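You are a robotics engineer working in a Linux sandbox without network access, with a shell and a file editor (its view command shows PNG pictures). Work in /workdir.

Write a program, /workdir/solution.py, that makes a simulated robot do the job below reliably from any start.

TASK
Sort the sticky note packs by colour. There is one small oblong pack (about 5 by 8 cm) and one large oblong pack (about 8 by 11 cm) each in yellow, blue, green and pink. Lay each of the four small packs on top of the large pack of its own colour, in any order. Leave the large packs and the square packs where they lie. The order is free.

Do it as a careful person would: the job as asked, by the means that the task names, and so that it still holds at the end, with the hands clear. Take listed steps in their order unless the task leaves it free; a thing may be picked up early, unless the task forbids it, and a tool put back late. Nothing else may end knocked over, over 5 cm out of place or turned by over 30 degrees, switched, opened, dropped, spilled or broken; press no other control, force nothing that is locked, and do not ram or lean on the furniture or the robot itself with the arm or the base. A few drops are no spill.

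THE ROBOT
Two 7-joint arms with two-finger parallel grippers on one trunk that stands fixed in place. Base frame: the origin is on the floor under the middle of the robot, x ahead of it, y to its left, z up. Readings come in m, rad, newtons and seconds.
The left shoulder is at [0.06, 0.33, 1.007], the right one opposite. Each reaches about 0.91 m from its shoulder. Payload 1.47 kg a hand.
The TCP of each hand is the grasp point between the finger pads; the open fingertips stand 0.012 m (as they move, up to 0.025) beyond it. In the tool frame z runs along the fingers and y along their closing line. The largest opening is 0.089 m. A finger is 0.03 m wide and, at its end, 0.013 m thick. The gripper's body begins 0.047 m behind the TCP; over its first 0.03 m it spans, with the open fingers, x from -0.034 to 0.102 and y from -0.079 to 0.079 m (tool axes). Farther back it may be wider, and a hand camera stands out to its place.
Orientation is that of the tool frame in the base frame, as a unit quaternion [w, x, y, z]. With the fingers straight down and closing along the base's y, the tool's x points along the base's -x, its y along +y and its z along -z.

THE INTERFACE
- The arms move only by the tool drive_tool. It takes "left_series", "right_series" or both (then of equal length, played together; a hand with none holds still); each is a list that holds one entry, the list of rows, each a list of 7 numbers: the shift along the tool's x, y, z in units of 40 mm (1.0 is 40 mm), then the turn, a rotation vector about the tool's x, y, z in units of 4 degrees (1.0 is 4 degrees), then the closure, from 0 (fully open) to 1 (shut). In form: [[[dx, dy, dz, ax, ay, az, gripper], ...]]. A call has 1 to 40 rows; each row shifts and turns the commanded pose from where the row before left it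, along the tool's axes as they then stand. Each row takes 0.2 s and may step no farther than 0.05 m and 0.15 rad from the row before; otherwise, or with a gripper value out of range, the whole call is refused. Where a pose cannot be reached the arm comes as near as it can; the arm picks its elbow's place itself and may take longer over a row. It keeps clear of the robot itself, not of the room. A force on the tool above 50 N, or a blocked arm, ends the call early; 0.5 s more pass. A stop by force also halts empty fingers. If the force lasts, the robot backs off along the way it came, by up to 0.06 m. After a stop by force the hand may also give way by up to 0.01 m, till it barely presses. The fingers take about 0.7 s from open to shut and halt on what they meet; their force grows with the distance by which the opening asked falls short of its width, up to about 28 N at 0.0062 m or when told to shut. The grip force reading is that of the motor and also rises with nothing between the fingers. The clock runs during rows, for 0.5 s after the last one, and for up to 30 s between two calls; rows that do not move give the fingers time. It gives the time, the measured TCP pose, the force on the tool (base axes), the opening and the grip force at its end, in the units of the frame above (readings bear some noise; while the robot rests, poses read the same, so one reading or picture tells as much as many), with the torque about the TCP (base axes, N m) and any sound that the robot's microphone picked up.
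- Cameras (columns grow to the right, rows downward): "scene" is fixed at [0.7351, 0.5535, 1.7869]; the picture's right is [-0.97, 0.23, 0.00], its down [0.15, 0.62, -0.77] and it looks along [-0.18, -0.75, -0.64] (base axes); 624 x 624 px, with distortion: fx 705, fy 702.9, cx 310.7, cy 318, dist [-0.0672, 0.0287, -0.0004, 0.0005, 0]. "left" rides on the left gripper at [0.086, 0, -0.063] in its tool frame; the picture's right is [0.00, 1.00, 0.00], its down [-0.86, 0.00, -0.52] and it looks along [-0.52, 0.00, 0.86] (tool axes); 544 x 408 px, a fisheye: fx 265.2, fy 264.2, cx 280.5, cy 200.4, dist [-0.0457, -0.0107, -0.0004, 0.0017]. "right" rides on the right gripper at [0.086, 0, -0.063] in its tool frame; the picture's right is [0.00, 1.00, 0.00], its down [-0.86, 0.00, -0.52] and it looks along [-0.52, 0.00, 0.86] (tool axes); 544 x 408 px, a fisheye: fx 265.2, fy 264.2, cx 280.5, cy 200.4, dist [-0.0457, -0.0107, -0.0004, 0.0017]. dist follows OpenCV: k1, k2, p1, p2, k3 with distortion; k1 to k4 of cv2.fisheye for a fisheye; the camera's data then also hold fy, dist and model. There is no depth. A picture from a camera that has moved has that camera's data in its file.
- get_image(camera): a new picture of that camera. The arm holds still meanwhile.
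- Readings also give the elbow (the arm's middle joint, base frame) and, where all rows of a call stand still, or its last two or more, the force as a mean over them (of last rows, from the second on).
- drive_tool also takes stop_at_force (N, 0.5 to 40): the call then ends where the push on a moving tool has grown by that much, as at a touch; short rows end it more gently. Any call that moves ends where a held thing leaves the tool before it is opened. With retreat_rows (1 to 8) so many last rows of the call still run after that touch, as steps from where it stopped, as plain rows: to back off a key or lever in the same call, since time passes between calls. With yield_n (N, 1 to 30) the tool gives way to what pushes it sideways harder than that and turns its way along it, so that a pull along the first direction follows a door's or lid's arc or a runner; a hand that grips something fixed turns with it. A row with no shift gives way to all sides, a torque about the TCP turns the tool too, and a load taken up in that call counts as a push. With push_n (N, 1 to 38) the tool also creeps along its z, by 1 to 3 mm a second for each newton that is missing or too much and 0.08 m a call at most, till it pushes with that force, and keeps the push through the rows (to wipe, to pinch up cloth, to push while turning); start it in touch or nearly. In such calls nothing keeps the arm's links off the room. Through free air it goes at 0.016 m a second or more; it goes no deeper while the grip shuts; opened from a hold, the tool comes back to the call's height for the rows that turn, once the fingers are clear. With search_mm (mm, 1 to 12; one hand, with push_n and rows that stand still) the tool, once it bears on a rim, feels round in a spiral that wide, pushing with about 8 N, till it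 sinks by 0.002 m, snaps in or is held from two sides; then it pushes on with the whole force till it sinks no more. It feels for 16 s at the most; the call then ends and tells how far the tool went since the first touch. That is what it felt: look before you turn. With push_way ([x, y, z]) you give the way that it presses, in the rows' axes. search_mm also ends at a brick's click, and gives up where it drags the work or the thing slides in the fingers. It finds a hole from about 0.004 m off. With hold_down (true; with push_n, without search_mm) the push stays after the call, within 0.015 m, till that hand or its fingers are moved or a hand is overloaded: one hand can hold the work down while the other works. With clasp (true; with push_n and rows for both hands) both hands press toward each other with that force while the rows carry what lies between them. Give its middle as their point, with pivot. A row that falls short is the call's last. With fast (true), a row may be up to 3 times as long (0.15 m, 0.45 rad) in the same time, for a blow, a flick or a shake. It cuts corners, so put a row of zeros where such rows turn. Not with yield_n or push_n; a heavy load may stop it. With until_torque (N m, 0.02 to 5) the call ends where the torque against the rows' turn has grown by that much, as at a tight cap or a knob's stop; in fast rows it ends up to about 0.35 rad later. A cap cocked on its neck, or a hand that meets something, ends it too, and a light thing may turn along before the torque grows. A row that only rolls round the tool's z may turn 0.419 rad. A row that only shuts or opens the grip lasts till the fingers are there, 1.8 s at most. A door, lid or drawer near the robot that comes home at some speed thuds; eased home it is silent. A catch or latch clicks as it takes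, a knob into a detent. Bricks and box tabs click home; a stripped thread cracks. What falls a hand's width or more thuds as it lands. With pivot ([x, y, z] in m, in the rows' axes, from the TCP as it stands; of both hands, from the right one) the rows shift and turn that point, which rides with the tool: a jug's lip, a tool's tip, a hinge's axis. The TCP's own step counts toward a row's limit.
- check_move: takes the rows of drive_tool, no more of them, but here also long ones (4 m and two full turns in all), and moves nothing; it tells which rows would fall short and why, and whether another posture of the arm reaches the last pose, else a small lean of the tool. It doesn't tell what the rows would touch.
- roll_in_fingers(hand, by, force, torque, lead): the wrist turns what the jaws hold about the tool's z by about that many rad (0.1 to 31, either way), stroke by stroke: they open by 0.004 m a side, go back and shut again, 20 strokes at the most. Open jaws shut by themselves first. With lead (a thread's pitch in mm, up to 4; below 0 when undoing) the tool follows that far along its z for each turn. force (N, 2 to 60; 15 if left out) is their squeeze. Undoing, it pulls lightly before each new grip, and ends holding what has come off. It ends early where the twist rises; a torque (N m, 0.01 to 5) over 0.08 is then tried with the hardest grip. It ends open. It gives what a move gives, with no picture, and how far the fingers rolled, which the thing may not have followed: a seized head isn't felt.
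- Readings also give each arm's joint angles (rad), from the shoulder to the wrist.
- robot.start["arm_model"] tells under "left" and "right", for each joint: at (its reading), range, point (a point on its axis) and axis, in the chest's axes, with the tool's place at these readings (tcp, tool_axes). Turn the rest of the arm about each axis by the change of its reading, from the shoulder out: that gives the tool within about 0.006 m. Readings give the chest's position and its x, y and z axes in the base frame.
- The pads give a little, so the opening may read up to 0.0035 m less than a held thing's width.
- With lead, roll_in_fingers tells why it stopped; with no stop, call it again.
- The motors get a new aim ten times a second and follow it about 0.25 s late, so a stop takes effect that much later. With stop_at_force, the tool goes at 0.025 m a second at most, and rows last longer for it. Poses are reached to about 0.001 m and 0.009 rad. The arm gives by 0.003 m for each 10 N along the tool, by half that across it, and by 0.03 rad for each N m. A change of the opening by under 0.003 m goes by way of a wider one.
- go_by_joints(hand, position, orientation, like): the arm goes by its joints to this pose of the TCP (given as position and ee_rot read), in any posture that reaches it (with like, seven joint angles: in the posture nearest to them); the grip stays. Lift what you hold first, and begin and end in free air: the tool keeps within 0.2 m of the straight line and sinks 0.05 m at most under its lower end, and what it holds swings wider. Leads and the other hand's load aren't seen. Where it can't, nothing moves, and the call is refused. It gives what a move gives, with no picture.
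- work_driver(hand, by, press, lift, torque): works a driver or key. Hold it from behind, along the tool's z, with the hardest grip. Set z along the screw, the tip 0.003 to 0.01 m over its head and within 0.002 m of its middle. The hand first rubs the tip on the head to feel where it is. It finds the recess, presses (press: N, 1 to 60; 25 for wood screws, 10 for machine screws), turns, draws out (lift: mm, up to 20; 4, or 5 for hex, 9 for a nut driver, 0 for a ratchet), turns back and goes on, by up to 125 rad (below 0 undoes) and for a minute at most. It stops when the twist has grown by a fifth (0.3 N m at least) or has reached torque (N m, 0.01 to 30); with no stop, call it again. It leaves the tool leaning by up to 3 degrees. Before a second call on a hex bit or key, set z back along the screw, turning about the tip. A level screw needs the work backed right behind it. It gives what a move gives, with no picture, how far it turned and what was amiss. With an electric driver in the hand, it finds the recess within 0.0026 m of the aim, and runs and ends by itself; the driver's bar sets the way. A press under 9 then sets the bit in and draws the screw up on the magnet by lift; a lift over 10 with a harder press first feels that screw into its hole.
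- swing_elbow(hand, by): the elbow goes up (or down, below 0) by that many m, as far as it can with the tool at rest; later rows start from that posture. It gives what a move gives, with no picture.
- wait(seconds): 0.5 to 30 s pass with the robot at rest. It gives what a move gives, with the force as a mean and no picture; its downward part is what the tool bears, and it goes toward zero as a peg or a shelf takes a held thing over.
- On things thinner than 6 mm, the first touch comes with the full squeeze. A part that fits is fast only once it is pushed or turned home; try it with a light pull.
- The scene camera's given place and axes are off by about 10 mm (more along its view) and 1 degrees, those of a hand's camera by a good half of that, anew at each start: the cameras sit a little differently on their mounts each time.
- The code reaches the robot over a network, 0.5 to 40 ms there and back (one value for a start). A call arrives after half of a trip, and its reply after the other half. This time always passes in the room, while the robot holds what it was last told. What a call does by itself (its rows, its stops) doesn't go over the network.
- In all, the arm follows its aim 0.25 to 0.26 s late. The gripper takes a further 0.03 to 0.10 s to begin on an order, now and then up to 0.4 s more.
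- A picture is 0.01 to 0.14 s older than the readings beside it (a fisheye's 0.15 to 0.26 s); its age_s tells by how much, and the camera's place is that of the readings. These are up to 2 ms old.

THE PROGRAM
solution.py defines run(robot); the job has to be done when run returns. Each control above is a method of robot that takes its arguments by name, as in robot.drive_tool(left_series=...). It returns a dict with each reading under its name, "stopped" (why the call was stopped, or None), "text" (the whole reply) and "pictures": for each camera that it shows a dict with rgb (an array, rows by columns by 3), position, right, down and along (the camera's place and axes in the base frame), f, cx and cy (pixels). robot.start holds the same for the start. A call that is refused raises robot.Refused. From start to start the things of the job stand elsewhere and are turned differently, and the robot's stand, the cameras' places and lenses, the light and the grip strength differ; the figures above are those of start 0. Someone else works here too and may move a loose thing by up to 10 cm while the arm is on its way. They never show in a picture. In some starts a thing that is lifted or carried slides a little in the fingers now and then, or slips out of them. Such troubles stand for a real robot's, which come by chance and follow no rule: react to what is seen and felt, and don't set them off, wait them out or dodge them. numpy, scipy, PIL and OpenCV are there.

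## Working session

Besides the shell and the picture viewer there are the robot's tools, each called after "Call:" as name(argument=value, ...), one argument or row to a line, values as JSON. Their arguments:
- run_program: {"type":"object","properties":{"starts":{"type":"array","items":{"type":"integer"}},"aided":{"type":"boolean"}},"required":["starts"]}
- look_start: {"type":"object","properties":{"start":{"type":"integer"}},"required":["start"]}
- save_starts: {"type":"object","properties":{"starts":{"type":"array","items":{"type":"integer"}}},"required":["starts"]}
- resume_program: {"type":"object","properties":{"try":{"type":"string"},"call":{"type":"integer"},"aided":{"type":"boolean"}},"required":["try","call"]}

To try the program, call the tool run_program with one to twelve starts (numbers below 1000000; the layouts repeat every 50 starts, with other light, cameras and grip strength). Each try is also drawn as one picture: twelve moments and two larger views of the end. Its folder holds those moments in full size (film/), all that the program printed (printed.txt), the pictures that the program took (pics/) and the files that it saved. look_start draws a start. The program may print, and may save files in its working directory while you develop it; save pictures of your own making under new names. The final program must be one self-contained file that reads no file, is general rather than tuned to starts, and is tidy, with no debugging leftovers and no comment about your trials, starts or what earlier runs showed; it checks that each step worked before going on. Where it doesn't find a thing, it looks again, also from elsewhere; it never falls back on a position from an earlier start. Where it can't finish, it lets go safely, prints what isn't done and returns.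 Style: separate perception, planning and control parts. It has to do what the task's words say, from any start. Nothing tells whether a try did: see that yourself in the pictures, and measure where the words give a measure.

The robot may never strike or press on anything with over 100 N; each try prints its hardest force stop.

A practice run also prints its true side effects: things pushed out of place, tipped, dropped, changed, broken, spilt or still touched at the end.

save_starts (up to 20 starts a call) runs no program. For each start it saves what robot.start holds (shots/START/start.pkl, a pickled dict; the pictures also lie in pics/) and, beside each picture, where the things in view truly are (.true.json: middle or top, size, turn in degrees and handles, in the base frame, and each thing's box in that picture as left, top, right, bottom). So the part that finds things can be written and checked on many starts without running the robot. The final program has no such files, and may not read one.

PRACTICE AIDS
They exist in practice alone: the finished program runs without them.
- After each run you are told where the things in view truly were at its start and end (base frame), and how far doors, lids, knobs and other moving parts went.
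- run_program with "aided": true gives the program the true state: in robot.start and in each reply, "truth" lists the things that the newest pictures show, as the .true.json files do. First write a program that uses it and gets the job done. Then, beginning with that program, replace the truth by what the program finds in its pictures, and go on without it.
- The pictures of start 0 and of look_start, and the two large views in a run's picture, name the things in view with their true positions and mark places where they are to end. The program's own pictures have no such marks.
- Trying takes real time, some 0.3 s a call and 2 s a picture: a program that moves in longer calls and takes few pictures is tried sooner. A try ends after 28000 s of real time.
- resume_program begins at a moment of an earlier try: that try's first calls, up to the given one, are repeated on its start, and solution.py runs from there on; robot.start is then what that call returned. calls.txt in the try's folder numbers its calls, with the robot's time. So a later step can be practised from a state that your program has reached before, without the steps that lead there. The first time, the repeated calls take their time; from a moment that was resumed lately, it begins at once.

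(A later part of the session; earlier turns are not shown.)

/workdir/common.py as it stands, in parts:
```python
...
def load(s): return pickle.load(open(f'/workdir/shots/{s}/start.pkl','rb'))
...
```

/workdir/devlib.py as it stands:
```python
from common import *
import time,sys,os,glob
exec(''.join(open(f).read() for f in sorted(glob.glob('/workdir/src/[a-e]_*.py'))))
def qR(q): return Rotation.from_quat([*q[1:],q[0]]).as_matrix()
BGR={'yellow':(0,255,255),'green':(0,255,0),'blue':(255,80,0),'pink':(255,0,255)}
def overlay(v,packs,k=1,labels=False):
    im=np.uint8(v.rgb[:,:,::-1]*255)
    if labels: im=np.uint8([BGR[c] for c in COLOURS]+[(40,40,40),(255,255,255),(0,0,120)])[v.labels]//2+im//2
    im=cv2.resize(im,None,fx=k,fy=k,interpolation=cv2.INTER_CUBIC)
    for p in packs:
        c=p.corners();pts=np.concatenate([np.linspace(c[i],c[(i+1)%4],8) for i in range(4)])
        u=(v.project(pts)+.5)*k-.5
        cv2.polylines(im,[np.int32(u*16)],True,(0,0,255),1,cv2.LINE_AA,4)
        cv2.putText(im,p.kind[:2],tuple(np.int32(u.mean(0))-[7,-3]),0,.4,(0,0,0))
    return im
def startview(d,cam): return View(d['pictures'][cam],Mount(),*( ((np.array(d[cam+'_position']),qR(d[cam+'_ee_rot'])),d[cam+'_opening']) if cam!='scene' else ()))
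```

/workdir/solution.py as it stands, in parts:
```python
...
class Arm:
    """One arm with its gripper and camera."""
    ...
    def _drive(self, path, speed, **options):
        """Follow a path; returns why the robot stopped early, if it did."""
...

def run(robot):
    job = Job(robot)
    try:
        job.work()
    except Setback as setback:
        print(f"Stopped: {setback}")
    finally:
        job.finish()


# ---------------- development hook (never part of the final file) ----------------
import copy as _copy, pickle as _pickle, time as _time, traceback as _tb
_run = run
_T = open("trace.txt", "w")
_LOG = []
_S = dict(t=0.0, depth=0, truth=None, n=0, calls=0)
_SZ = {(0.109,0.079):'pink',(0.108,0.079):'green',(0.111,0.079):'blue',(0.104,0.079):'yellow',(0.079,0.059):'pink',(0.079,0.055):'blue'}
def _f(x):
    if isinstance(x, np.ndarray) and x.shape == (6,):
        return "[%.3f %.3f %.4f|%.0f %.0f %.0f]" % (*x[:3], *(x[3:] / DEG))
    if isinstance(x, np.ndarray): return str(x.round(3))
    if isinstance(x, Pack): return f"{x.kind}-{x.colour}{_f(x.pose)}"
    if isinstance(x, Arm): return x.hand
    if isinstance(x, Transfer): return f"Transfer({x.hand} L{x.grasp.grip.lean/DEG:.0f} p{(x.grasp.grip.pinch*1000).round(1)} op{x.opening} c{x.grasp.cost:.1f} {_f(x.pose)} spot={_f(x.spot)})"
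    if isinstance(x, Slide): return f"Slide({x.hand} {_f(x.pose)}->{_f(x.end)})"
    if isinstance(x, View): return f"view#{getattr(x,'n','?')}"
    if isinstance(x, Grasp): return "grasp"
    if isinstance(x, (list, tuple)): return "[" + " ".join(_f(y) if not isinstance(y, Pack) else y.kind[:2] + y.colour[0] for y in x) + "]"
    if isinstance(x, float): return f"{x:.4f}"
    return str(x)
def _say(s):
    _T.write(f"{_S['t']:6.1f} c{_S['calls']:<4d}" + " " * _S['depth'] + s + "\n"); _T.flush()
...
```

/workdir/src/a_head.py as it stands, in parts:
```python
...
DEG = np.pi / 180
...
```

```bash
cd /workdir && grep -n "" runs/008_start9/trace.txt | cut -c1-200 | sed -n '28,150p' | grep -v "> next_step"
```

```text
28:  49.8 c30   update view#9 n=12 smy:4/0/1 sqp:7/1/1 sqg:5/1/1 smp:4/1/2
30:  49.8 c30   < next_step Transfer(left L35 p[-8.  0. -9.] op0.078 c0.9 [0.229 0.662 0.9215|84 -0 -35] spot=None)
31:  49.8 c30   > pick(left, grasp, small-pink[0.230 0.670 0.9305|84 -0 -0])
32:  49.8 c30    > descend(left, grasp, 0.0030, [[0.229 0.662 0.9315|84 -0 -35] [0.229 0.662 0.9535|84 0 -35]])
33:  54.7 c33     ! drive_tool stopped: stopped in row 9 (left hand): the force on the tool changed by as much as was asked; the c
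34:  54.7 c33    < descend -0.0013
35:  57.9 c36   > bring_to_large(left, pink)
36:  57.9 c36    > carry(left, [0.683 0.016 0.9405|-13 0 0])
37:  64.4 c38    > look_in_hand(left, pink)
38:  65.4 c40     update view#10 n=11 lag:6/0/1 lap:1/1/1 smp:3/1/1
39:  65.4 c40    < look_in_hand [lag lap]
40:  65.4 c40   < bring_to_large [0.681 0.018 0.9406|-13 0 0]
41:  65.4 c40   > lay_down(left, pink, [0.681 0.018 0.9406|-13 0 0])
42:  70.0 c43    ! drive_tool stopped: stopped in row 6 (left hand): the force on the tool changed by as much as was asked; the c
43:  70.0 c43    > release(left, pink)
44:  72.3 c45   > check_stack(pink)
45:  72.3 c45    > look_at([0.681 0.018], 0.2000, aside=0.0900)
46:  72.3 c45     > travel(left, [0.621 0.139 0.9927|-27 0 -35], 0.0890)
47:  75.6 c49    < look_at view#11
48:  75.6 c49    update view#11 n=13 smp:3/2/1 lap:3/0/1 lag:4/1/0 lab:8/0/1 sqp:5/1/1
49:  75.6 c49   < check_stack True
50:  75.6 c49  < sort True cpu2
51:  75.6 c49  > sort(green)
53:  75.6 c49   < next_step Transfer(left L50 p[ 8.  0. -9.] op0.078 c1.1 [0.702 0.618 0.9218|-2 -1 -48] spot=None)
54:  75.6 c49   > travel(left, [0.667 0.619 0.9768|-2 0 -48], 0.0890)
55:  79.4 c51    ! drive_tool stopped: stopped in row 13 (left hand): the arm was blocked (forearm on something outside); the com
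56:  79.4 c51   < travel RAISED stopped in row 13 (left hand): the arm was blocked (forearm on something outside); the commanded pose is now the measured one
58:  79.4 c51   < next_step Transfer(left L55 p[ 8.  0. -9.] op0.078 c1.4 [0.702 0.618 0.9218|-2 -1 -53] spot=None)
59:  79.4 c51   > travel(left, [0.667 0.619 0.9768|-2 0 -53], 0.0890)
60:  80.3 c53    ! drive_tool stopped: stopped in row 2 (left hand): the arm was blocked (forearm on something outside); the comm
61:  80.3 c53   < travel RAISED stopped in row 2 (left hand): the arm was blocked (forearm on something outside); the commanded pose is now the measured one
63:  80.3 c53   < next_step Transfer(left L45 p[ 8.  0. -9.] op0.078 c1.3 [0.702 0.618 0.9218|-2 -1 -43] spot=None)
64:  80.3 c53   > travel(left, [0.667 0.619 0.9768|-2 0 -43], 0.0890)
65:  82.6 c57   update view#12 n=13 smb:0/1/1 smg:1/2/1 lay:3/1/1
67:  82.6 c57   < next_step Transfer(left L50 p[ 8.  0. -9.] op0.078 c1.1 [0.702 0.617 0.9228|-3 1 -49] spot=None)
68:  82.6 c57   > pick(left, grasp, small-green[0.694 0.617 0.9320|177 -1 -1])
69:  82.6 c57    > descend(left, grasp, 0.0030, [[0.699 0.617 0.9328|-3 1 -49] [0.692 0.617 0.9535|-3 0 -50]])
70:  84.0 c59     ! drive_tool stopped: stopped in row 3 (left hand): the arm was blocked (forearm on something outside); the comm
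71:  84.0 c59    < descend RAISED stopped in row 3 (left hand): the arm was blocked (forearm on something outside); the commanded pose is now the measured one
72:  84.0 c59   < pick RAISED stopped in row 3 (left hand): the arm was blocked (forearm on something outside); the commanded pose is now the measured one
74:  84.0 c59   < next_step Transfer(left L45 p[ 8.  0. -9.] op0.078 c1.2 [0.702 0.617 0.9228|-3 1 -44] spot=None)
75:  84.0 c59   > travel(left, [0.667 0.619 0.9778|-3 0 -44], 0.0890)
76:  86.6 c63   update view#13 n=13 smb:0/1/1 smg:1/3/1 lay:4/1/1
78:  86.6 c63   < next_step Transfer(left L50 p[ 8.  0. -9.] op0.078 c1.0 [0.702 0.617 0.9240|-3 2 -47] spot=None)
79:  86.6 c63   > pick(left, grasp, small-green[0.694 0.617 0.9334|177 -2 -3])
80:  86.6 c63    > descend(left, grasp, 0.0030, [[0.698 0.617 0.9340|-3 2 -47] [0.692 0.617 0.9535|-3 0 -50]])
81:  88.3 c65     ! drive_tool stopped: stopped in row 4 (left hand): the arm was blocked (forearm on something outside); the comm
82:  88.3 c65    < descend RAISED stopped in row 4 (left hand): the arm was blocked (forearm on something outside); the commanded pose is now the measured one
83:  88.3 c65   < pick RAISED stopped in row 4 (left hand): the arm was blocked (forearm on something outside); the commanded pose is now the measured one
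85:  88.3 c65   < next_step Transfer(left L55 p[ 8.  0. -9.] op0.078 c1.3 [0.702 0.617 0.9240|-3 2 -52] spot=None)
86:  88.3 c65   > travel(left, [0.667 0.619 0.9790|-3 0 -52], 0.0890)
87:  89.2 c67    ! drive_tool stopped: stopped in row 1 (left hand): the arm was blocked (forearm on something outside); the comm
88:  89.2 c67   < travel RAISED stopped in row 1 (left hand): the arm was blocked (forearm on something outside); the commanded pose is now the measured one
90:  89.2 c67   < next_step Transfer(left L45 p[ 8.  0. -9.] op0.078 c1.5 [0.702 0.617 0.9240|-3 2 -42] spot=None)
91:  89.2 c67   > travel(left, [0.667 0.619 0.9790|-3 0 -42], 0.0890)
92:  91.2 c71   update view#14 n=13 smb:0/1/1 smg:1/2/1 lay:3/1/1
94:  91.2 c71   < next_step Transfer(left L50 p[ 8.  0. -9.] op0.078 c1.0 [0.702 0.617 0.9234|-3 -0 -50] spot=None)
95:  91.2 c71   > pick(left, grasp, small-green[0.694 0.617 0.9324|177 0 -0])
96:  91.2 c71    > descend(left, grasp, 0.0030, [[0.699 0.617 0.9334|-3 -0 -50] [0.692 0.617 0.9535|-3 0 -50]])
97:  92.8 c73     ! drive_tool stopped: stopped in row 4 (left hand): the arm was blocked (forearm on something outside); the comm
98:  92.8 c73    < descend RAISED stopped in row 4 (left hand): the arm was blocked (forearm on something outside); the commanded pose is now the measured one
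99:  92.8 c73   < pick RAISED stopped in row 4 (left hand): the arm was blocked (forearm on something outside); the commanded pose is now the measured one
101:  92.8 c73   < next_step Transfer(left L45 p[ 8.  0. -9.] op0.078 c1.1 [0.702 0.617 0.9234|-3 -0 -45] spot=None)
102:  92.8 c73   > travel(left, [0.667 0.619 0.9784|-3 0 -45], 0.0890)
103:  95.2 c77   update view#15 n=13 smb:0/1/1 smg:1/2/1 lay:3/1/1
105:  95.2 c77   < next_step Transfer(left L50 p[ 8.  0. -9.] op0.078 c1.0 [0.702 0.617 0.9228|-3 -1 -49] spot=None)
106:  95.2 c77   > pick(left, grasp, small-green[0.694 0.617 0.9319|177 1 -1])
107:  95.2 c77    > descend(left, grasp, 0.0030, [[0.699 0.617 0.9328|-3 -1 -49] [0.692 0.617 0.9535|-3 0 -50]])
108:  96.8 c79     ! drive_tool stopped: stopped in row 3 (left hand): the arm was blocked (forearm on something outside); the comm
109:  96.8 c79    < descend RAISED stopped in row 3 (left hand): the arm was blocked (forearm on something outside); the commanded pose is now the measured one
110:  96.8 c79   < pick RAISED stopped in row 3 (left hand): the arm was blocked (forearm on something outside); the commanded pose is now the measured one
112:  96.8 c79   < next_step Transfer(left L45 p[ 8.  0. -9.] op0.078 c1.2 [0.702 0.617 0.9228|-3 -1 -44] spot=None)
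113:  96.8 c79   > travel(left, [0.667 0.619 0.9778|-3 0 -44], 0.0890)
114:  99.1 c83   update view#16 n=13 smb:1/2/1 smg:1/2/1 lay:3/1/1
116:  99.1 c83   < next_step Transfer(left L50 p[ 8.  0. -9.] op0.078 c1.0 [0.702 0.617 0.9230|-3 0 -50] spot=None)
117:  99.1 c83   > pick(left, grasp, small-green[0.694 0.617 0.9320|177 -0 -0])
118:  99.1 c83    > descend(left, grasp, 0.0030, [[0.699 0.617 0.9330|-3 0 -50] [0.692 0.617 0.9535|-3 0 -50]])
119: 100.9 c85     ! drive_tool stopped: stopped in row 4 (left hand): the arm was blocked (forearm on something outside); the comm
120: 100.9 c85    < descend RAISED stopped in row 4 (left hand): the arm was blocked (forearm on something outside); the commanded pose is now the measured one
121: 100.9 c85   < pick RAISED stopped in row 4 (left hand): the arm was blocked (forearm on something outside); the commanded pose is now the measured one
123: 100.9 c85   < next_step Transfer(left L45 p[ 8.  0. -9.] op0.078 c1.1 [0.702 0.617 0.9230|-3 0 -45] spot=None)
124: 100.9 c85   > travel(left, [0.667 0.619 0.9780|-3 0 -45], 0.0890)
125: 102.8 c89   update view#17 n=13 smb:1/2/1 smg:1/3/1 lay:3/1/1
127: 102.8 c89   < next_step Transfer(left L45 p[ 0.   0.  -5.8] op0.078 c1.3 [0.694 0.617 0.9267|-3 -0 -44] spot=None)
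128: 102.8 c89   > pick(left, grasp, small-green[0.694 0.617 0.9325|177 0 -1])
129: 102.8 c89    > descend(left, grasp, 0.0030, [[0.691 0.617 0.9367|-3 -0 -44] [0.684 0.618 0.9567|-3 0 -45]])
130: 105.8 c92     ! drive_tool stopped: stopped in row 3 (left hand): the arm was blocked (forearm on something outside); the comm
131: 105.8 c92    < descend 0.0198
132: 107.1 c93   < pick RAISED a finger landed on something
134: 107.1 c93   < next_step Transfer(left L55 p[ 8.  0. -9.] op0.078 c1.3 [0.702 0.617 0.9234|-3 -0 -54] spot=None)
135: 107.1 c93   > travel(left, [0.667 0.619 0.9784|-3 0 -54], 0.0890)
136: 108.3 c95    ! drive_tool stopped: stopped in row 2 (left hand): the arm was blocked (forearm on something outside); the comm
137: 108.3 c95   < travel RAISED stopped in row 2 (left hand): the arm was blocked (forearm on something outside); the commanded pose is now the measured one
139: 108.3 c95   < next_step Transfer(left L45 p[ 8.  0. -9.] op0.078 c1.2 [0.702 0.617 0.9234|-3 -0 -44] spot=None)
140: 108.3 c95   > travel(left, [0.667 0.619 0.9784|-3 0 -44], 0.0890)
141: 110.2 c99   update view#18 n=13 smb:0/1/1 smg:1/3/1 lay:3/1/1
143: 110.2 c99   < next_step Transfer(left L50 p[ 8.  0. -9.] op0.078 c0.9 [0.702 0.617 0.9233|-3 -0 -48] spot=None)
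144: 110.2 c99   > pick(left, grasp, small-green[0.694 0.617 0.9326|177 0 -2])
145: 110.2 c99    > descend(left, grasp, 0.0030, [[0.699 0.617 0.9333|-3 -0 -48] [0.692 0.617 0.9535|-3 0 -50]])
146: 112.4 c101    ! drive_tool stopped: stopped in row 6 (left hand): the arm was blocked (forearm on something outside); the comm
147: 112.4 c101   < descend RAISED stopped in row 6 (left hand): the arm was blocked (forearm on something outside); the commanded pose is now the measured one
148: 112.4 c101  < pick RAISED stopped in row 6 (left hand): the arm was blocked (forearm on something outside); the commanded pose is now the measured one
150: 112.4 c101  < next_step Transfer(left L55 p[ 8.  0. -9.] op0.078 c1.2 [0.702 0.617 0.9233|-3 -0 -53] spot=None)
```

View /workdir/runs/008_start9/film.png

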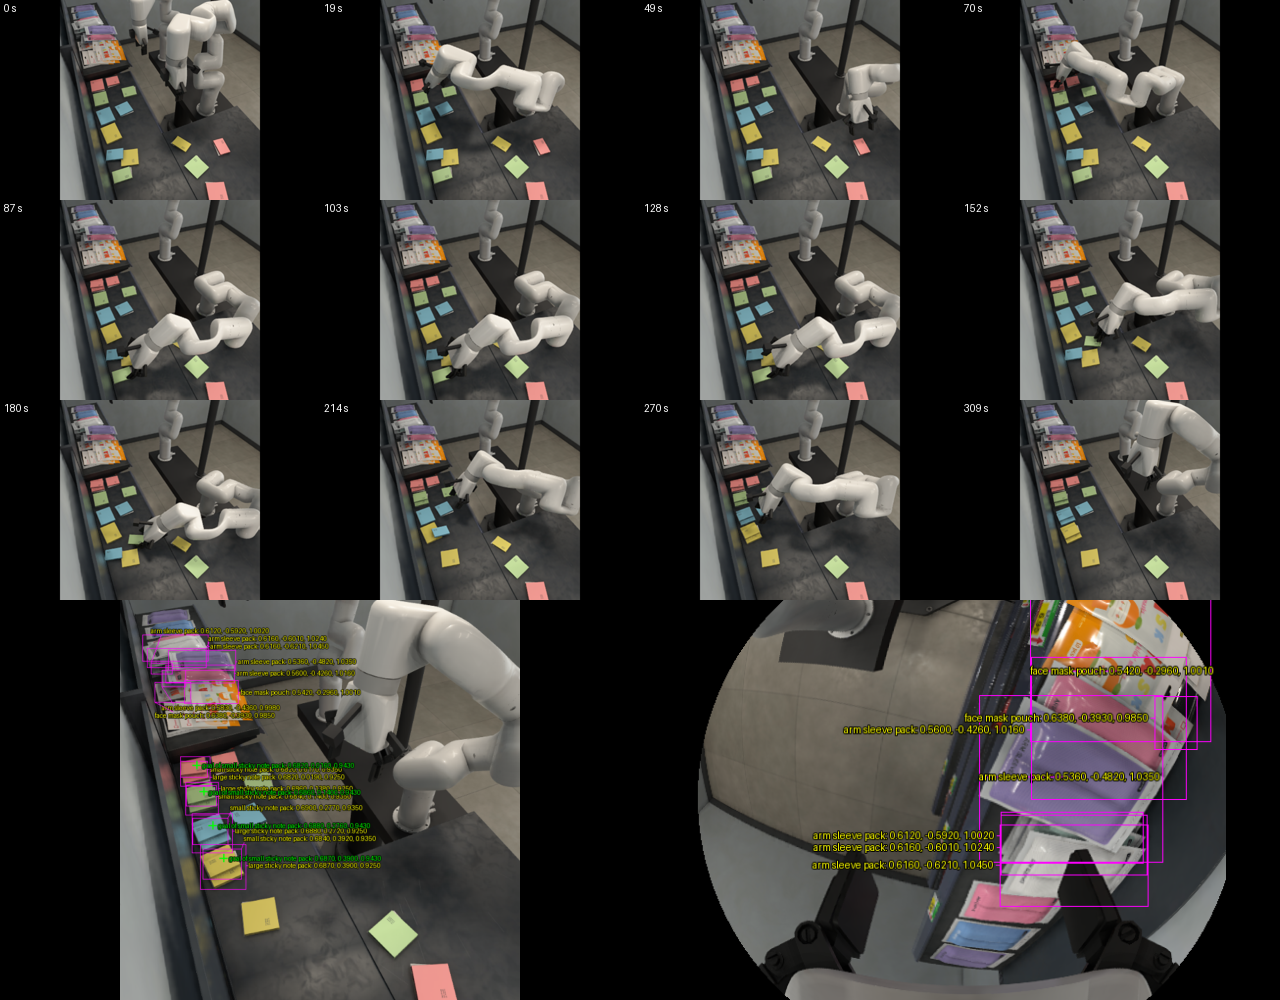

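```bash
cd /workdir && cat > t_elbow.py <<'EOF'
import pickle,sys,numpy as np
np.set_printoptions(linewidth=200,suppress=True)
L=pickle.load(open(sys.argv[1]+'/log.pkl','rb'));h=sys.argv[2];a,b=int(sys.argv[3]),int(sys.argv[4]);n=0
for e in L:
    if e[0]=='call':
        n+=1
        r=e[3]
        if e[1]=='drive_tool' and h+'_series' in e[2] and a<=n<=b and len(e[2][h+'_series'][0])>2:
            print(n,r['time_s'],len(e[2][h+'_series'][0]),np.round(r[h+'_position'],2),'elb',np.round(r[h+'_elbow'],2),np.round(np.degrees(r[h+'_joint angles'])).astype(int),np.round(r[h+'_ft_force']),(r['stopped'] or '')[30:70])
EOF
python3 t_elbow.py runs/008_start9 left 0 60; python3 t_elbow.py runs/007_start3 left 0 60; python3 - <<'EOF'
import pickle,numpy as np
d=pickle.load(open('/workdir/shots/9/start.pkl','rb'))
np.set_printoptions(linewidth=200,suppress=True)
for k,v in d['arm_model']['left'].items(): print(k,np.round(v,3).tolist())
print(np.degrees(d['left_joint angles']))
L=pickle.load(open('/workdir/runs/008_start9/log.pkl','rb'))
c=[e for e in L if e[0]=='call']
print(c[49][3]['text']);print(c[50][3]['text'])
EOF
```

```text
4 13.4 19 [0.59 0.18 1.14] elb [0.2  0.35 1.27] [-30  24  70  76 -37  94  82] [-1.  0. -1.] 
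8 18.1 15 [0.61 0.25 1.09] elb [0.19 0.54 1.18] [-71  58 107 101 -43  70 -23] [0. 0. 0.] 
12 21.2 7 [0.5  0.23 1.14] elb [0.01 0.53 1.22] [-112   52  141  138  -60   47   42] [ 0. -0. -0.] 
16 31.4 3 [0.6  0.18 1.18] elb [0.12 0.44 1.28] [-83  28 116 104 -39  56  25] [-0.  1.  0.] 
20 37.2 9 [0.61 0.49 1.18] elb [0.07 0.48 1.26] [-105   33  112  101  -47   61   29] [-0.  0. -0.] 
24 43.1 10 [0.26 0.56 1.18] elb [-0.17  0.46  1.13] [-155   74  158  134  -53   96   48] [ 1. -0. -0.] 
28 48.8 6 [0.22 0.63 1.  ] elb [-0.2   0.47  1.07] [-158   85  138  157  -79  100   82] [-0. -0.  0.] 
32 52.0 6 [0.23 0.66 0.96] elb [-0.2   0.47  1.06] [-159   86  126  157  -90   95   82] [ 0. -1. -1.] 
33 54.7 9 [0.23 0.66 0.94] elb [-0.2   0.47  1.05] [-160   86  123  160  -93   94   82] [-0. -0.  1.] the force on the tool changed by as much
36 57.9 3 [0.23 0.66 0.98] elb [-0.19  0.48  1.07] [-158   85  129  156  -87   96   81] [-1. -0.  0.] 
38 64.4 29 [0.57 0.04 0.98] elb [0.28 0.47 1.16] [-44  61 101 119 -93  71  70] [-0. -0.  0.] 
42 68.3 8 [0.67 0.02 0.96] elb [0.32 0.41 1.13] [-29  66  90  96 -96  68  60] [ 0. -0. -0.] 
43 70.0 7 [0.67 0.02 0.96] elb [0.32 0.41 1.13] [-29  66  89  96 -96  68  60] [ 0. -1. -1.] the force on the tool changed by as much
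45 72.3 4 [0.65 0.03 1.  ] elb [0.31 0.42 1.15] [-32  62  94  98 -91  70  60] [ 1. -1.  0.] 
47 74.5 4 [0.62 0.14 1.02] elb [0.25 0.53 1.12] [-57  69 106 115 -86  67  39] [ 1. -1. -0.] 
51 79.4 13 [0.65 0.54 1.01] elb [0.09 0.62 1.05] [-94  85 105 112 -92  57  15] [-0. -0. -0.]  the arm was blocked (forearm on somethi
53 80.3 3 [0.66 0.55 1.02] elb [0.09 0.62 1.05] [-94  85 105 111 -92  56  15] [-0. -0. -0.] the arm was blocked (forearm on somethin
59 84.0 6 [0.67 0.62 1.01] elb [0.1  0.62 1.04] [-92  85 103 101 -90  57   9] [-1. -0. -1.] the arm was blocked (forearm on somethin
4 12.0 18 [0.65 0.21 1.14] elb [0.24 0.32 1.25] [ -7  29  40  58 -33  95  75] [ 0. -0. -0.] 
8 16.8 15 [0.65 0.27 1.09] elb [0.16 0.41 1.28] [-61  20  68  94   6  59 -54] [ 0. -1.  0.] 
12 19.9 7 [0.54 0.24 1.14] elb [-0.02  0.13  1.22] [-57 -51  49 132  69  50 -47] [ 0. -0.  0.] 
16 29.6 4 [0.66 0.18 1.18] elb [0.12 0.17 1.25] [-93 -36  80  91  52  64 -29] [-0.  0.  0.] 
20 35.4 9 [0.67 0.49 1.18] elb [0.19 0.23 1.26] [-125  -32   85   89   47   62  -26] [ 0. -0.  0.] 
24 41.1 11 [0.26 0.55 1.18] elb [0.09 0.09 1.17] [-93 -66  17 137  34  78 -32] [0. 0. 0.] 
28 47.8 11 [0.26 0.61 1.  ] elb [0.25 0.1  1.02] [-121  -92   63  143   45   75   37] [0. 1. 0.] 
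32 50.8 5 [0.24 0.64 0.96] elb [0.26 0.11 1.02] [-123  -91   70  148   52   68   34] [ 0.  0. -1.] 
33 53.4 9 [0.24 0.64 0.94] elb [0.26 0.11 1.02] [-122  -91   73  149   54   66   36] [ 0. -0.  1.] the force on the tool changed by as much
36 56.5 3 [0.24 0.64 0.98] elb [0.26 0.11 1.03] [-124  -89   67  146   48   69   35] [-0.  1. -0.] 
38 63.5 32 [0.62 0.04 0.98] elb [0.06 0.06 1.12] [-79 -67  86 112  87  49 -33] [-0.  0. -0.] 
42 67.5 8 [0.73 0.02 0.97] elb [0.16 0.07 1.1 ] [-102  -70   94   86   87   50  -26] [-0. -0. -0.] 
43 69.5 7 [0.73 0.02 0.96] elb [0.16 0.07 1.1 ] [-101  -71   95   87   88   49  -27] [-0.  0.  1.] the force on the tool changed by as much
45 72.4 4 [0.71 0.02 1.  ] elb [0.15 0.07 1.13] [-98 -67  91  89  83  52 -26] [ 0. -1.  0.] 
47 74.2 4 [0.67 0.14 1.02] elb [0.13 0.1  1.18] [-96 -54  86 104  81  61 -52] [-1. -0.  1.] 
51 79.4 13 [0.71 0.62 1.  ] elb [0.3  0.28 1.18] [-156  -52  102   93   99   63  -80] [0. 0. 0.] 
55 82.6 6 [0.74 0.62 0.96] elb [0.31 0.29 1.15] [-160  -56  108   89  107   60  -83] [-2.  0. -1.] 
56 85.1 9 [0.74 0.62 0.95] elb [0.32 0.29 1.15] [-161  -58  109   89  109   60  -85] [1. 0. 0.] the force on the tool changed by as much
59 88.2 3 [0.74 0.62 0.98] elb [0.31 0.28 1.16] [-159  -55  106   91  105   61  -83] [-1.  0.  0.] 
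at [-1.297, -0.474, 0.639, 1.799, 0.279, 1.726, 2.473]
range [[-3.054, 3.054], [-2.025, 2.059], [-3.054, 3.054], [-0.052, 3.159], [-3.054, 3.054], [-1.658, 3.107], [-3.054, 3.054]]
point [[0.06, 0.33, 0.0], [0.06, 0.33, 0.0], [0.024, 0.201, 0.261], [0.064, 0.229, 0.28], [0.334, 0.415, 0.407], [0.334, 0.415, 0.407], [0.394, 0.462, 0.31]]
axis [[0.0, 0.0, -1.0], [-0.963, 0.271, 0.0], [0.124, 0.439, -0.89], [-0.629, 0.728, 0.272], [-0.775, -0.612, -0.155], [-0.62, 0.785, 0.0], [-0.0, -0.0, 1.0]]Traceback (most recent call last):
  File "<stdin>", line 4, in <module>
    return _wrapfunc(a, 'round', decimals=decimals, out=out)
    return _wrapit(obj, method, *args, **kwds)
    result = getattr(arr, method)(*args, **kwds)
numpy._core._exceptions._UFuncOutputCastingError: Cannot cast ufunc 'multiply' output from dtype('float64') to dtype('bool') with casting rule 'same_kind'
```

```bash
cd /workdir && cat > t_ik.py <<'EOF'
from devlib import *
np.set_printoptions(linewidth=200,suppress=True)
class Kin:
    def __init__(s,d,h):
        m=d['arm_model'][h];s.at=np.array(m['at']);s.P=np.array(m['point']);s.A=np.array(m['axis']);s.A/=np.linalg.norm(s.A,axis=1,keepdims=True)
        s.tcp=np.array(m['tcp']);s.T=np.array(m['tool_axes']).T;s.o=np.array(d['chest position']);s.rng=np.array(m['range'])
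    def fk(s,q):
        R=np.eye(3);t=s.o.copy();P=[];A=[]
        Rs=Rotation.from_rotvec(s.A*(q-s.at)[:,None]).as_matrix()
        for i in range(7):
            p=R@s.P[i]+t;P.append(p);A.append(R@s.A[i]);R=R@Rs[i];t=p-R@s.P[i]
        x=R@s.tcp+t;P=np.array(P);A=np.array(A)
        return x,R@s.T,np.c_[np.cross(A,x-P),A].T,P
    def step(s,q,x,R,w=np.ones(7)):
        for _ in range(4):
            a,B,J,_=s.fk(q);e=np.r_[x-a,Rotation.from_matrix(R@B.T).as_rotvec()]
            q=q+w*((J*w).T@np.linalg.solve((J*w)@(J*w).T+1e-5*np.eye(6),e))
        return q
if __name__=='__main__':
  for run,s in (('008_start9',9),('007_start3',3)):
    K=Kin(load(s),'left');L=[e for e in pickle.load(open(f'runs/{run}/log.pkl','rb')) if e[0]=='call'];prev=load(s)
    for n,e in enumerate(L[:50]):
        r=e[3]
        if e[1]=='drive_tool' and 'left_series' in e[2] and len(e[2]['left_series'][0])>6 and not r['stopped']:
            q=np.array(prev['left_joint angles']);x,R,_,_=K.fk(q)
            for row in np.array(e[2]['left_series'][0]):
                for k in range(2):
                    x=x+R@row[:3]*.02;R=R@Rotation.from_rotvec(row[3:6]*2*DEG).as_matrix();q=K.step(q,x,R)
            print(n+1,np.degrees(q).round().astype(int),np.degrees(r['left_joint angles']).round().astype(int))
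        if 'left_joint angles' in r: prev=r
EOF
python3 t_ik.py; python3 - <<'EOF'
import pickle,numpy as np
L=pickle.load(open('/workdir/runs/008_start9/log.pkl','rb'))
c=[e for e in L if e[0]=='call']
print(c[49][3]['text']);print(c[50][3]['text'])
EOF
grep -v "> next_step" runs/008_start17/trace.txt | cut -c1-420 | sed -n '1,62p'
```

```text
4 [-31  23  72  77 -37  93  83] [-30  24  70  76 -37  94  82]
8 [-71  57 107 100 -43  70 -23] [-71  58 107 101 -43  70 -23]
12 [-113   51  141  138  -59   46   42] [-112   52  141  138  -60   47   42]
20 [-106   35  113  102  -48   61   29] [-105   33  112  101  -47   61   29]
24 [-158   74  159  134  -50   93   47] [-155   74  158  134  -53   96   48]
38 [-43  61 101 119 -93  71  71] [-44  61 101 119 -93  71  70]
42 [-29  66  90  96 -96  68  60] [-29  66  90  96 -96  68  60]
4 [-10  27  44  62 -33  94  76] [ -7  29  40  58 -33  95  75]
8 [-55  16  60  94  11  60 -57] [-61  20  68  94   6  59 -54]
12 [-60 -54  50 131  71  53 -47] [-57 -51  49 132  69  50 -47]
20 [-124  -33   84   90   48   62  -27] [-125  -32   85   89   47   62  -26]
24 [-92 -67  16 138  34  78 -31] [-93 -66  17 137  34  78 -32]
28 [-121  -91   62  143   44   75   37] [-121  -92   63  143   45   75   37]
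38 [-78 -66  87 112  86  48 -30] [-79 -67  86 112  87  49 -33]
42 [-102  -71   94   86   87   51  -26] [-102  -70   94   86   87   50  -26]
every row is in reach
time_s: 79.4
left_position: [0.654, 0.5395, 1.0139]
left_ee_rot: [0.013, 0.918, -0.056, 0.393]
left_ft_force: [-0.3, -0.3, -0.1]
left_torque: [0.03, -0.04, -0.01]
left_opening: 0.0888
left_gripper_force: 0.0
left_joint angles: [-1.641, 1.484, 1.834, 1.953, -1.599, 0.998, 0.262]
left_elbow: [0.0875, 0.6239, 1.0461]
right_position: [0.3822, -0.4679, 1.2309]
right_ee_rot: [0.0, 0.589, 0.808, -0.002]
right_ft_force: [-0.8, 0.2, -0.7]
right_torque: [0.04, -0.01, -0.01]
right_opening: 0.0886
right_gripper_force: 0.0
right_joint angles: [0.279, -0.33, -0.485, 1.545, -0.162, 1.888, -2.114]
right_elbow: [0.0179, -0.3681, 1.2971]
left joints allow a turn about the tool's z of: [3.316, -2.793]
the left forearm leant on something, up to 46 N
chest position: [0.0, -0.0003, 1.007]
chest axes: [[1.0, 0.0001, 0.0], [-0.0001, 1.0, 0.0005], [0.0, -0.0005, 1.0]]
hardest press of base, trunk or arm so far: 43 N
stops so far: 1
stopped in row 13 (left hand): the arm was blocked (forearm on something outside); the commanded pose is now the measured one
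   0.0 c0   > survey()
   0.0 c0    > sketch()
   0.0 c0    > park(left)
   0.0 c0     > travel(left, [0.386 0.482 1.2100|-169 0 0], 0.0890)
   5.9 c2    > calibrate(right)
   5.9 c2     > travel(right, [0.526 -0.587 1.1115|-91 0 -15], 0.0890)
  10.1 c6     > travel(right, [0.484 -0.641 1.0656|14 0 -30], 0.0890)
  14.7 c10    > travel(right, [0.427 -0.551 1.1179|-31 0 -48], 0.0890)
  17.9 c14   < calibrate [view#3 view#4 view#5] cpu8
  17.9 c14   > look_at([ 0.595 -0.668], 0.3600)
  17.9 c14    > travel(right, [0.513 -0.616 1.1521|-32 0 -35], 0.0890)
  27.9 c18   < look_at view#6
  27.9 c18   > look_at([ 0.859 -0.393], 0.3600)
  27.9 c18    > travel(right, [0.762 -0.385 1.1521|-4 0 -35], 0.0890)
  33.8 c22   < look_at view#7
  33.8 c22   > look_at([ 0.662 -0.04 ], 0.3600)
  33.8 c22    > travel(right, [0.574 -0.082 1.1521|26 0 -35], 0.0890)
  39.0 c26   < look_at view#8
  39.0 c26   update view#6 n=13 lag:2/-0/0 sqg:575/-0/-21 lay:2/-0/1 sqb:485/-0/-8 lap:4/-0/0 lab:6/-0/-0
  39.0 c26   update view#7 n=13 smb:2/-0/0 smg:4/-0/0 sqy:299/-0/-32 sqg:6/-0/0 lay:2/-0/1
  39.0 c26   update view#8 n=13 smy:3/-0/-0 sqp:5/-0/1 sqg:6/-0/0 smp:2/-0/-0
  39.0 c26  < survey None cpu20
  39.0 c26  > sort(pink)
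  39.0 c26   < next_step Transfer(right L55 p[ 8.  0. -9.] op0.078 c2.7 [0.682 0.020 0.9209|-51 0 -55] spot=None)
  39.0 c26   > travel(right, [0.682 0.020 0.9509|-51 0 -55], 0.0890)
  39.0 c26   < travel RAISED no clear way there
  39.0 c26   < next_step Transfer(left L45 p[ 0.  0. -9.] op0.078 c0.5 [0.677 0.027 0.9209|-51 0 -45] spot=[0.719 -0.170 0.9299|-80 0 0]) cpu19
  39.0 c26   > park(right)
  39.0 c26    > travel(right, [0.386 -0.482 1.2099|-25 0 -15], 0.0890)
  64.2 c28   > calibrate(left)
  64.2 c28    > travel(left, [0.630 0.034 1.0999|-88 0 -25], 0.0890)
  68.7 c32    > travel(left, [0.692 -0.038 1.0597|17 0 -40], 0.0890)
  68.7 c33     ! check: left hand would fall short: row 8 (row 8: joint 1 at its end (1 is at the shoulder); short by 0.012 m and 0.209 rad; another posture of the arm reaches the last pose)
  68.7 c34     ! check: left hand would fall short: row 10 (row 10: joint 1 at its end (1 is at the shoulder); short by 0.054 m and 0.035 rad; another posture of the arm reaches the last pose)
  68.7 c35     ! check: left hand would fall short: row 9 (row 9: joint 1 at its end (1 is at the shoulder); short by 0.014 m and 0.192 rad; another posture of the arm reaches the last pose)
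  68.7 c36     ! check: left hand would fall short: row 11 (row 11: joint 1 at its end (1 is at the shoulder); short by 0.053 m and 0.035 rad; another posture of the arm reaches the last pose)
  74.8 c40    > travel(left, [0.609 0.043 1.1178|-28 0 -48], 0.0890)
  78.0 c44   < calibrate [view#9 view#10 view#11] cpu6
  78.0 c44   > travel(left, [0.655 0.054 0.9759|-51 0 -45], 0.0890)
  86.4 c48   update view#12 n=13 smy:2/-0/-0 smp:4/-0/0 sqp:3/-0/0 sqg:3/-0/0
  86.4 c48   < next_step Transfer(right L45 p[ 8.  0. -9.] op0.078 c1.9 [0.680 0.021 0.9209|-51 0 -45] spot=None)
  86.4 c48   > park(left)
  86.4 c48    > travel(left, [0.386 0.482 1.2099|25 0 -15], 0.0890)
  90.5 c50   > travel(right, [0.680 0.021 0.9509|-51 0 -45], 0.0890)
  90.5 c50   < travel RAISED no clear way there
  90.5 c50   < next_step Transfer(right L50 p[ 0.  0. -9.] op0.078 c1.9 [0.675 0.027 0.9209|-51 0 -50] spot=None)
  90.5 c50   > travel(right, [0.675 0.027 0.9509|-51 0 -50], 0.0890)
  90.5 c50   < travel RAISED no clear way there
  90.5 c50   < next_step Transfer(right L55 p[ 0.  0. -9.] op0.078 c2.3 [0.675 0.027 0.9209|-51 0 -55] spot=None)
  90.5 c50   > travel(right, [0.675 0.027 0.9509|-51 0 -55], 0.0890)
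  90.5 c50   < travel RAISED no clear way there
  90.5 c50   < next_step Transfer(right L55 p[-8.  0. -9.] op0.078 c2.7 [0.670 0.034 0.9209|-51 0 -55] spot=None)
  90.5 c50   > travel(right, [0.670 0.034 0.9509|-51 0 -55], 0.0890)
  90.5 c50   < travel RAISED no clear way there
  90.5 c50   < next_step Transfer(right L50 p[ 8.  0. -9.] op0.078 c2.1 [0.680 0.021 0.9209|-51 0 -50] spot=None)
  90.5 c50   > travel(right, [0.680 0.021 0.9509|-51 0 -50], 0.0890)
  90.5 c50   < travel RAISED no clear way there
  90.5 c50   < next_step Transfer(right L55 p[ 8.  0. -9.] op0.078 c2.6 [0.680 0.021 0.9209|-51 0 -55] spot=None)
  90.5 c50   > travel(right, [0.680 0.021 0.9509|-51 0 -55], 0.0890)
  97.2 c54   update view#13 n=13 sqg:4/0/0 sqp:4/-0/0 smy:1/-0/-0 smp:3/-0/1
  97.2 c54   < next_step Transfer(right L45 p[ 0.  0. -9.] op0.078 c1.5 [0.675 0.027 0.9209|-50 0 -45] spot=None)
  97.2 c54   > pick(right, grasp, small-pink[0.675 0.027 0.9299|130 -0 0])
```

```bash
cd /workdir && cat src/[a-e]_*.py > solution.py && python3 - <<'EOF'
src=open('/workdir/t_ik.py').read()
kin=src[src.index('class Kin'):src.index("if __name__")]
open('/workdir/solution.py','a').write('\n'+kin+'''
def run(robot):
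    np.set_printoptions(linewidth=200,suppress=True)
    a=Arm(robot,'left');K=Kin(robot.start,'left')
    def show(tag):
        r=a.reading;print(tag,r['time_s'],np.degrees(r['left_joint angles']).round().astype(int),np.round(r['left_elbow'],3),((a.pose-a.aim)*1000).round(0),r.get('stopped'))
    def swing(by=0.3):
        try: a.reading=robot.swing_elbow(hand='left',by=by);show(' swing');print('   ',[l for l in a.reading['text'].split('\\n') if 'elbow' in l and 'left_' not in l and 'right_' not in l])
        except robot.Refused as e: print('refused',e)
    def gbj():
        q=np.array(a.reading['left_joint angles']);x,R,_,_=K.fk(q);q0=q.copy()
        for j3 in np.linspace(q[2],0,12):
            q[2]=j3;q=K.step(q,x,R,np.array([1,1,0,1,1,1,1.]))
        print('  like',np.degrees(q).round(),'dev',((K.fk((q+q0)/2)[0]-x)*1000).round())
        try: a.reading=robot.go_by_joints(hand='left',position=a.reading['left_position'],orientation=a.reading['left_ee_rot'],like=q.tolist());show(' gbj')
        except robot.Refused as e: print('refused',e)
    def go(x,y,z,h,l):
        print(a._drive([np.array([x,y,z,h*DEG,0,-l*DEG])],0.2) or '',end='');show('go')
    show('start');swing();
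    go(.59,.18,1.11,50,15);swing();gbj()
    go(.61,.25,1.07,-55,30);swing();gbj()
    go(.5,.23,1.12,-10,48);swing();gbj()
    go(.61,.49,1.15,15,35);gbj()
    go(.26,.56,1.15,48,35);gbj()
    go(.225,.63,0.99,84,35);swing();gbj()
    go(.45,.5,0.99,40,35);swing()
    go(.57,.04,0.99,-13,35);swing()
    go(.667,.619,0.99,-2,48);swing();gbj()
    print(a.reading['text'][-500:])
''')
EOF
```

```text
(no output)
```

Call:
run_program(
  starts=[9],
  aided=true,
)

```text
start 9: the program ran to its end; ended at 42 s after 24 calls; force stops 0; side effects: none; picture: runs/009_start9/film.png
truly, at the start (base frame, m): small sticky note pack middle [0.398, 0.582, 0.925], turned -61.0 degrees; large sticky note pack middle [0.687, 0.393, 0.925], turned -84.0 degrees; small sticky note pack middle [0.699, 0.516, 0.933], turned -18.0 degrees; large sticky note pack middle [0.688, 0.272, 0.925], turned -86.0 degrees; small sticky note pack middle [0.693, 0.617, 0.925], turned -4.0 degrees; large sticky note pack middle [0.686, 0.138, 0.925], turned -93.0 degrees; small sticky note pack middle [0.234, 0.671, 0.925], turned 82.0 degrees; large sticky note pack middle [0.682, 0.019, 0.925], turned -94.0 degrees; square sticky note pack middle [0.515, 0.149, 0.925], turned -94.0 degrees; square sticky note pack middle [0.585, 0.019, 0.925], turned -93.0 degrees; face mask pouch middle [0.536, -0.188, 1.003], turned -94.0 degrees; face mask pouch middle [0.587, -0.171, 0.998], turned -92.0 degrees; face mask pouch middle [0.626, -0.178, 0.996], turned -93.0 degrees; square sticky note pack middle [0.388, 0.709, 0.925], turned -73.0 degrees; square sticky note pack middle [0.641, 0.55, 0.925], turned -105.0 degrees; square sticky note pack middle [0.583, 0.267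, 0.925], turned -81.0 degrees
truly, at the end (base frame, m): small sticky note pack middle [0.398, 0.582, 0.925], turned -61.0 degrees; large sticky note pack middle [0.687, 0.393, 0.925], turned -84.0 degrees; small sticky note pack middle [0.699, 0.516, 0.933], turned -18.0 degrees; large sticky note pack middle [0.688, 0.272, 0.925], turned -86.0 degrees; small sticky note pack middle [0.693, 0.617, 0.925], turned -4.0 degrees; large sticky note pack middle [0.686, 0.138, 0.925], turned -93.0 degrees; small sticky note pack middle [0.234, 0.671, 0.925], turned 82.0 degrees; large sticky note pack middle [0.682, 0.019, 0.925], turned -94.0 degrees; square sticky note pack middle [0.388, 0.709, 0.925], turned -73.0 degrees; square sticky note pack middle [0.369, 0.832, 0.925], turned -111.0 degrees; square sticky note pack middle [0.505, 0.895, 0.925], turned -86.0 degrees; gel pen middle [0.524, 0.978, 0.991], turned 145.0 degrees; pen cap middle [0.524, 0.978, 1.049], turned 145.0 degrees; gel pen middle [0.556, 0.978, 0.991], turned 67.0 degrees; pen cap middle [0.556, 0.978, 1.049], turned 67.0 degrees; square sticky note pack middle [0.378, 0.958, 0.925], turned -57.0 degrees
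-4 -40  15 143  17  28  -9] [-0.087  0.306  1.264] [-0. -1. -1.  1. -3. -3.] None
 swing 16.3 [ -4 -40  15 143  17  28 -10] [-0.084  0.305  1.263] [-0. -1. -1. -1. -2. -0.] None
    []
  like [ 13. -38.   0. 144.  -5.  27.   7.] dev [-1.  1.  2.]
 gbj 17.5 [ 13 -38   1 144  -5  27   7] [-0.078  0.362  1.268] [-0. -1. -1. -1. -2. -0.] None
go 19.6 [  1  -7 -17 104  -2  47   0] [0.075 0.347 1.304] [ 0.  1.  0.  2. -1.  0.] None
  like [-17.  -6.   0. 104.   1.  47.  -2.] dev [-0. -0.  1.]
 gbj 20.7 [-16  -6  -1 104   1  47  -2] [0.077 0.334 1.305] [ 0.  0.  1.  1.  1. -2.] None
go 23.4 [-34 -60  -7 140 -12  66  10] [-0.134  0.208  1.199] [-1. -1. -0.  2.  0. -1.] None
  like [-49. -59.   0. 140.   1.  65.  -1.] dev [-1. -1.  0.]
 gbj 24.4 [-48 -59  -1 140   0  65  -1] [-0.088  0.164  1.2  ] [ 0. -1. -0.  1. -3.  1.] None
go 26.0 [-69 -54  15 162  -5  39  30] [-0.001  0.131  1.223] [-1. -1. -1.  1. -3. -0.] None
 swing 27.0 [-63 -53  10 162 -13  40  36] [-0.025  0.143  1.226] [-0. -1. -0.  1. -3. -0.] None
    []
  like [-53. -52.   0. 161. -26.  42.  46.] dev [ 0. -1.  1.]
 gbj 28.0 [-54 -52   1 162 -25  42  45] [-0.057  0.169  1.231] [-0. -1. -0.  1. -3. -0.] None
go 30.1 [-27 -32   6 151 -17  28  32] [-0.037  0.275  1.282] [-0. -1.  1.  1. -2. -1.] None
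 swing 31.0 [-27 -32   6 151 -17  28  32] [-0.037  0.275  1.282] [-0. -1.  1.  1. -2. -1.] None
    []
the arm fell shortgo 33.5 [ -7 -17  27 137 -14  26  35] [0.026 0.301 1.302] [-32. 127.   1. 260.   1.  -2.] None
 swing 34.3 [ -7 -17  27 137 -14  26  35] [0.026 0.301 1.302] [-32. 127.   1. 261.   1.  -2.] None
    []
the arm fell shortgo 37.9 [ 46 -26 -91 125  12  16 -52] [0.006 0.462 1.269] [-182.  130.    0.  254.   -1.    0.] None
 swing 39.2 [  54   -9 -101  122   51   24  -79] [0.07  0.403 1.294] [-182.  129.   -0.  257.   -0.   -2.] None
    []
  like [-50.   2.   0. 121.  62.  31. -86.] dev [-2. -1. 39.]
 gbj 42.1 [-37   2 -13 121  63  32 -86] [0.103 0.38  1.298] [-182.  129.   -1.  257.   -5.   -4.] None
int angles: [-0.654, 0.042, -0.23, 2.105, 1.101, 0.552, -1.503]
left_elbow: [0.1028, 0.3801, 1.2984]
right_position: [0.3894, 0.042, 1.1271]
right_ee_rot: [0.0, 0.0, 1.0, 0.0]
right_ft_force: [-0.3, 0.3, 0.4]
right_torque: [0.0, -0.01, -0.01]
right_opening: 0.0886
right_gripper_force: 0.0
right_joint angles: [0.778, 0.091, 0.072, 1.473, -0.007, 1.578, -2.29]
right_elbow: [0.1106, -0.2699, 1.2923]
chest position: [0.0, 0.0001, 1.007]
chest axes: [[1.0, 0.0, 0.0], [0.0, 1.0, 0.0], [0.0, 0.0, 1.0]]
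```

```bash
cd /workdir && head -32 runs/009_start9/printed.txt
```

```text
start 0.0 [-74 -27  37 103  16  99 142] [0.063 0.23  1.284] [0. 0. 0. 0. 0. 0.] None
 swing 1.0 [-63 -24  30 103  12  98 146] [0.048 0.249 1.291] [0. 0. 0. 0. 0. 0.] None
    []
go 5.3 [-24  20  59  75 -32  92  82] [0.196 0.338 1.274] [-0. -0. -0. -3.  1.  2.] None
 swing 6.3 [-16  17  48  75 -27  90  79] [0.185 0.325 1.278] [-0. -0. -0. -3.  0. -0.] None
    []
  like [ 21.  12.   0.  76. -14.  87.  71.] dev [  1.  -3. -11.]
 gbj 8.0 [ 20  12   2  76 -15  87  72] [0.164 0.288 1.281] [-0. -0. -0. -2.  1. -3.] None
go 11.5 [  9   1  -9 103  28  61 -66] [0.119 0.331 1.297] [ 0. -1.  0. -2.  3. -4.] None
 swing 12.4 [  9   1  -9 103  28  61 -66] [0.119 0.331 1.297] [-0. -1.  0. -1.  1. -3.] None
    []
  like [ -0.   1.   0. 103.  28.  61. -66.] dev [ 0.  0. -0.]
 gbj 13.3 [  9   1  -9 103  28  61 -66] [0.119 0.331 1.297] [-0. -1.  0. -1.  1. -3.] None
go 15.4 [ -4 -40  15 143  17  28  -9] [-0.087  0.306  1.264] [-0. -1. -1.  1. -3. -3.] None
 swing 16.3 [ -4 -40  15 143  17  28 -10] [-0.084  0.305  1.263] [-0. -1. -1. -1. -2. -0.] None
    []
  like [ 13. -38.   0. 144.  -5.  27.   7.] dev [-1.  1.  2.]
 gbj 17.5 [ 13 -38   1 144  -5  27   7] [-0.078  0.362  1.268] [-0. -1. -1. -1. -2. -0.] None
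go 19.6 [  1  -7 -17 104  -2  47   0] [0.075 0.347 1.304] [ 0.  1.  0.  2. -1.  0.] None
  like [-17.  -6.   0. 104.   1.  47.  -2.] dev [-0. -0.  1.]
 gbj 20.7 [-16  -6  -1 104   1  47  -2] [0.077 0.334 1.305] [ 0.  0.  1.  1.  1. -2.] None
go 23.4 [-34 -60  -7 140 -12  66  10] [-0.134  0.208  1.199] [-1. -1. -0.  2.  0. -1.] None
  like [-49. -59.   0. 140.   1.  65.  -1.] dev [-1. -1.  0.]
 gbj 24.4 [-48 -59  -1 140   0  65  -1] [-0.088  0.164  1.2  ] [ 0. -1. -0.  1. -3.  1.] None
go 26.0 [-69 -54  15 162  -5  39  30] [-0.001  0.131  1.223] [-1. -1. -1.  1. -3. -0.] None
 swing 27.0 [-63 -53  10 162 -13  40  36] [-0.025  0.143  1.226] [-0. -1. -0.  1. -3. -0.] None
    []
  like [-53. -52.   0. 161. -26.  42.  46.] dev [ 0. -1.  1.]
 gbj 28.0 [-54 -52   1 162 -25  42  45] [-0.057  0.169  1.231] [-0. -1. -0.  1. -3. -0.] None
go 30.1 [-27 -32   6 151 -17  28  32] [-0.037  0.275  1.282] [-0. -1.  1.  1. -2. -1.] None
 swing 31.0 [-27 -32   6 151 -17  28  32] [-0.037  0.275  1.282] [-0. -1.  1.  1. -2. -1.] None
    []
```

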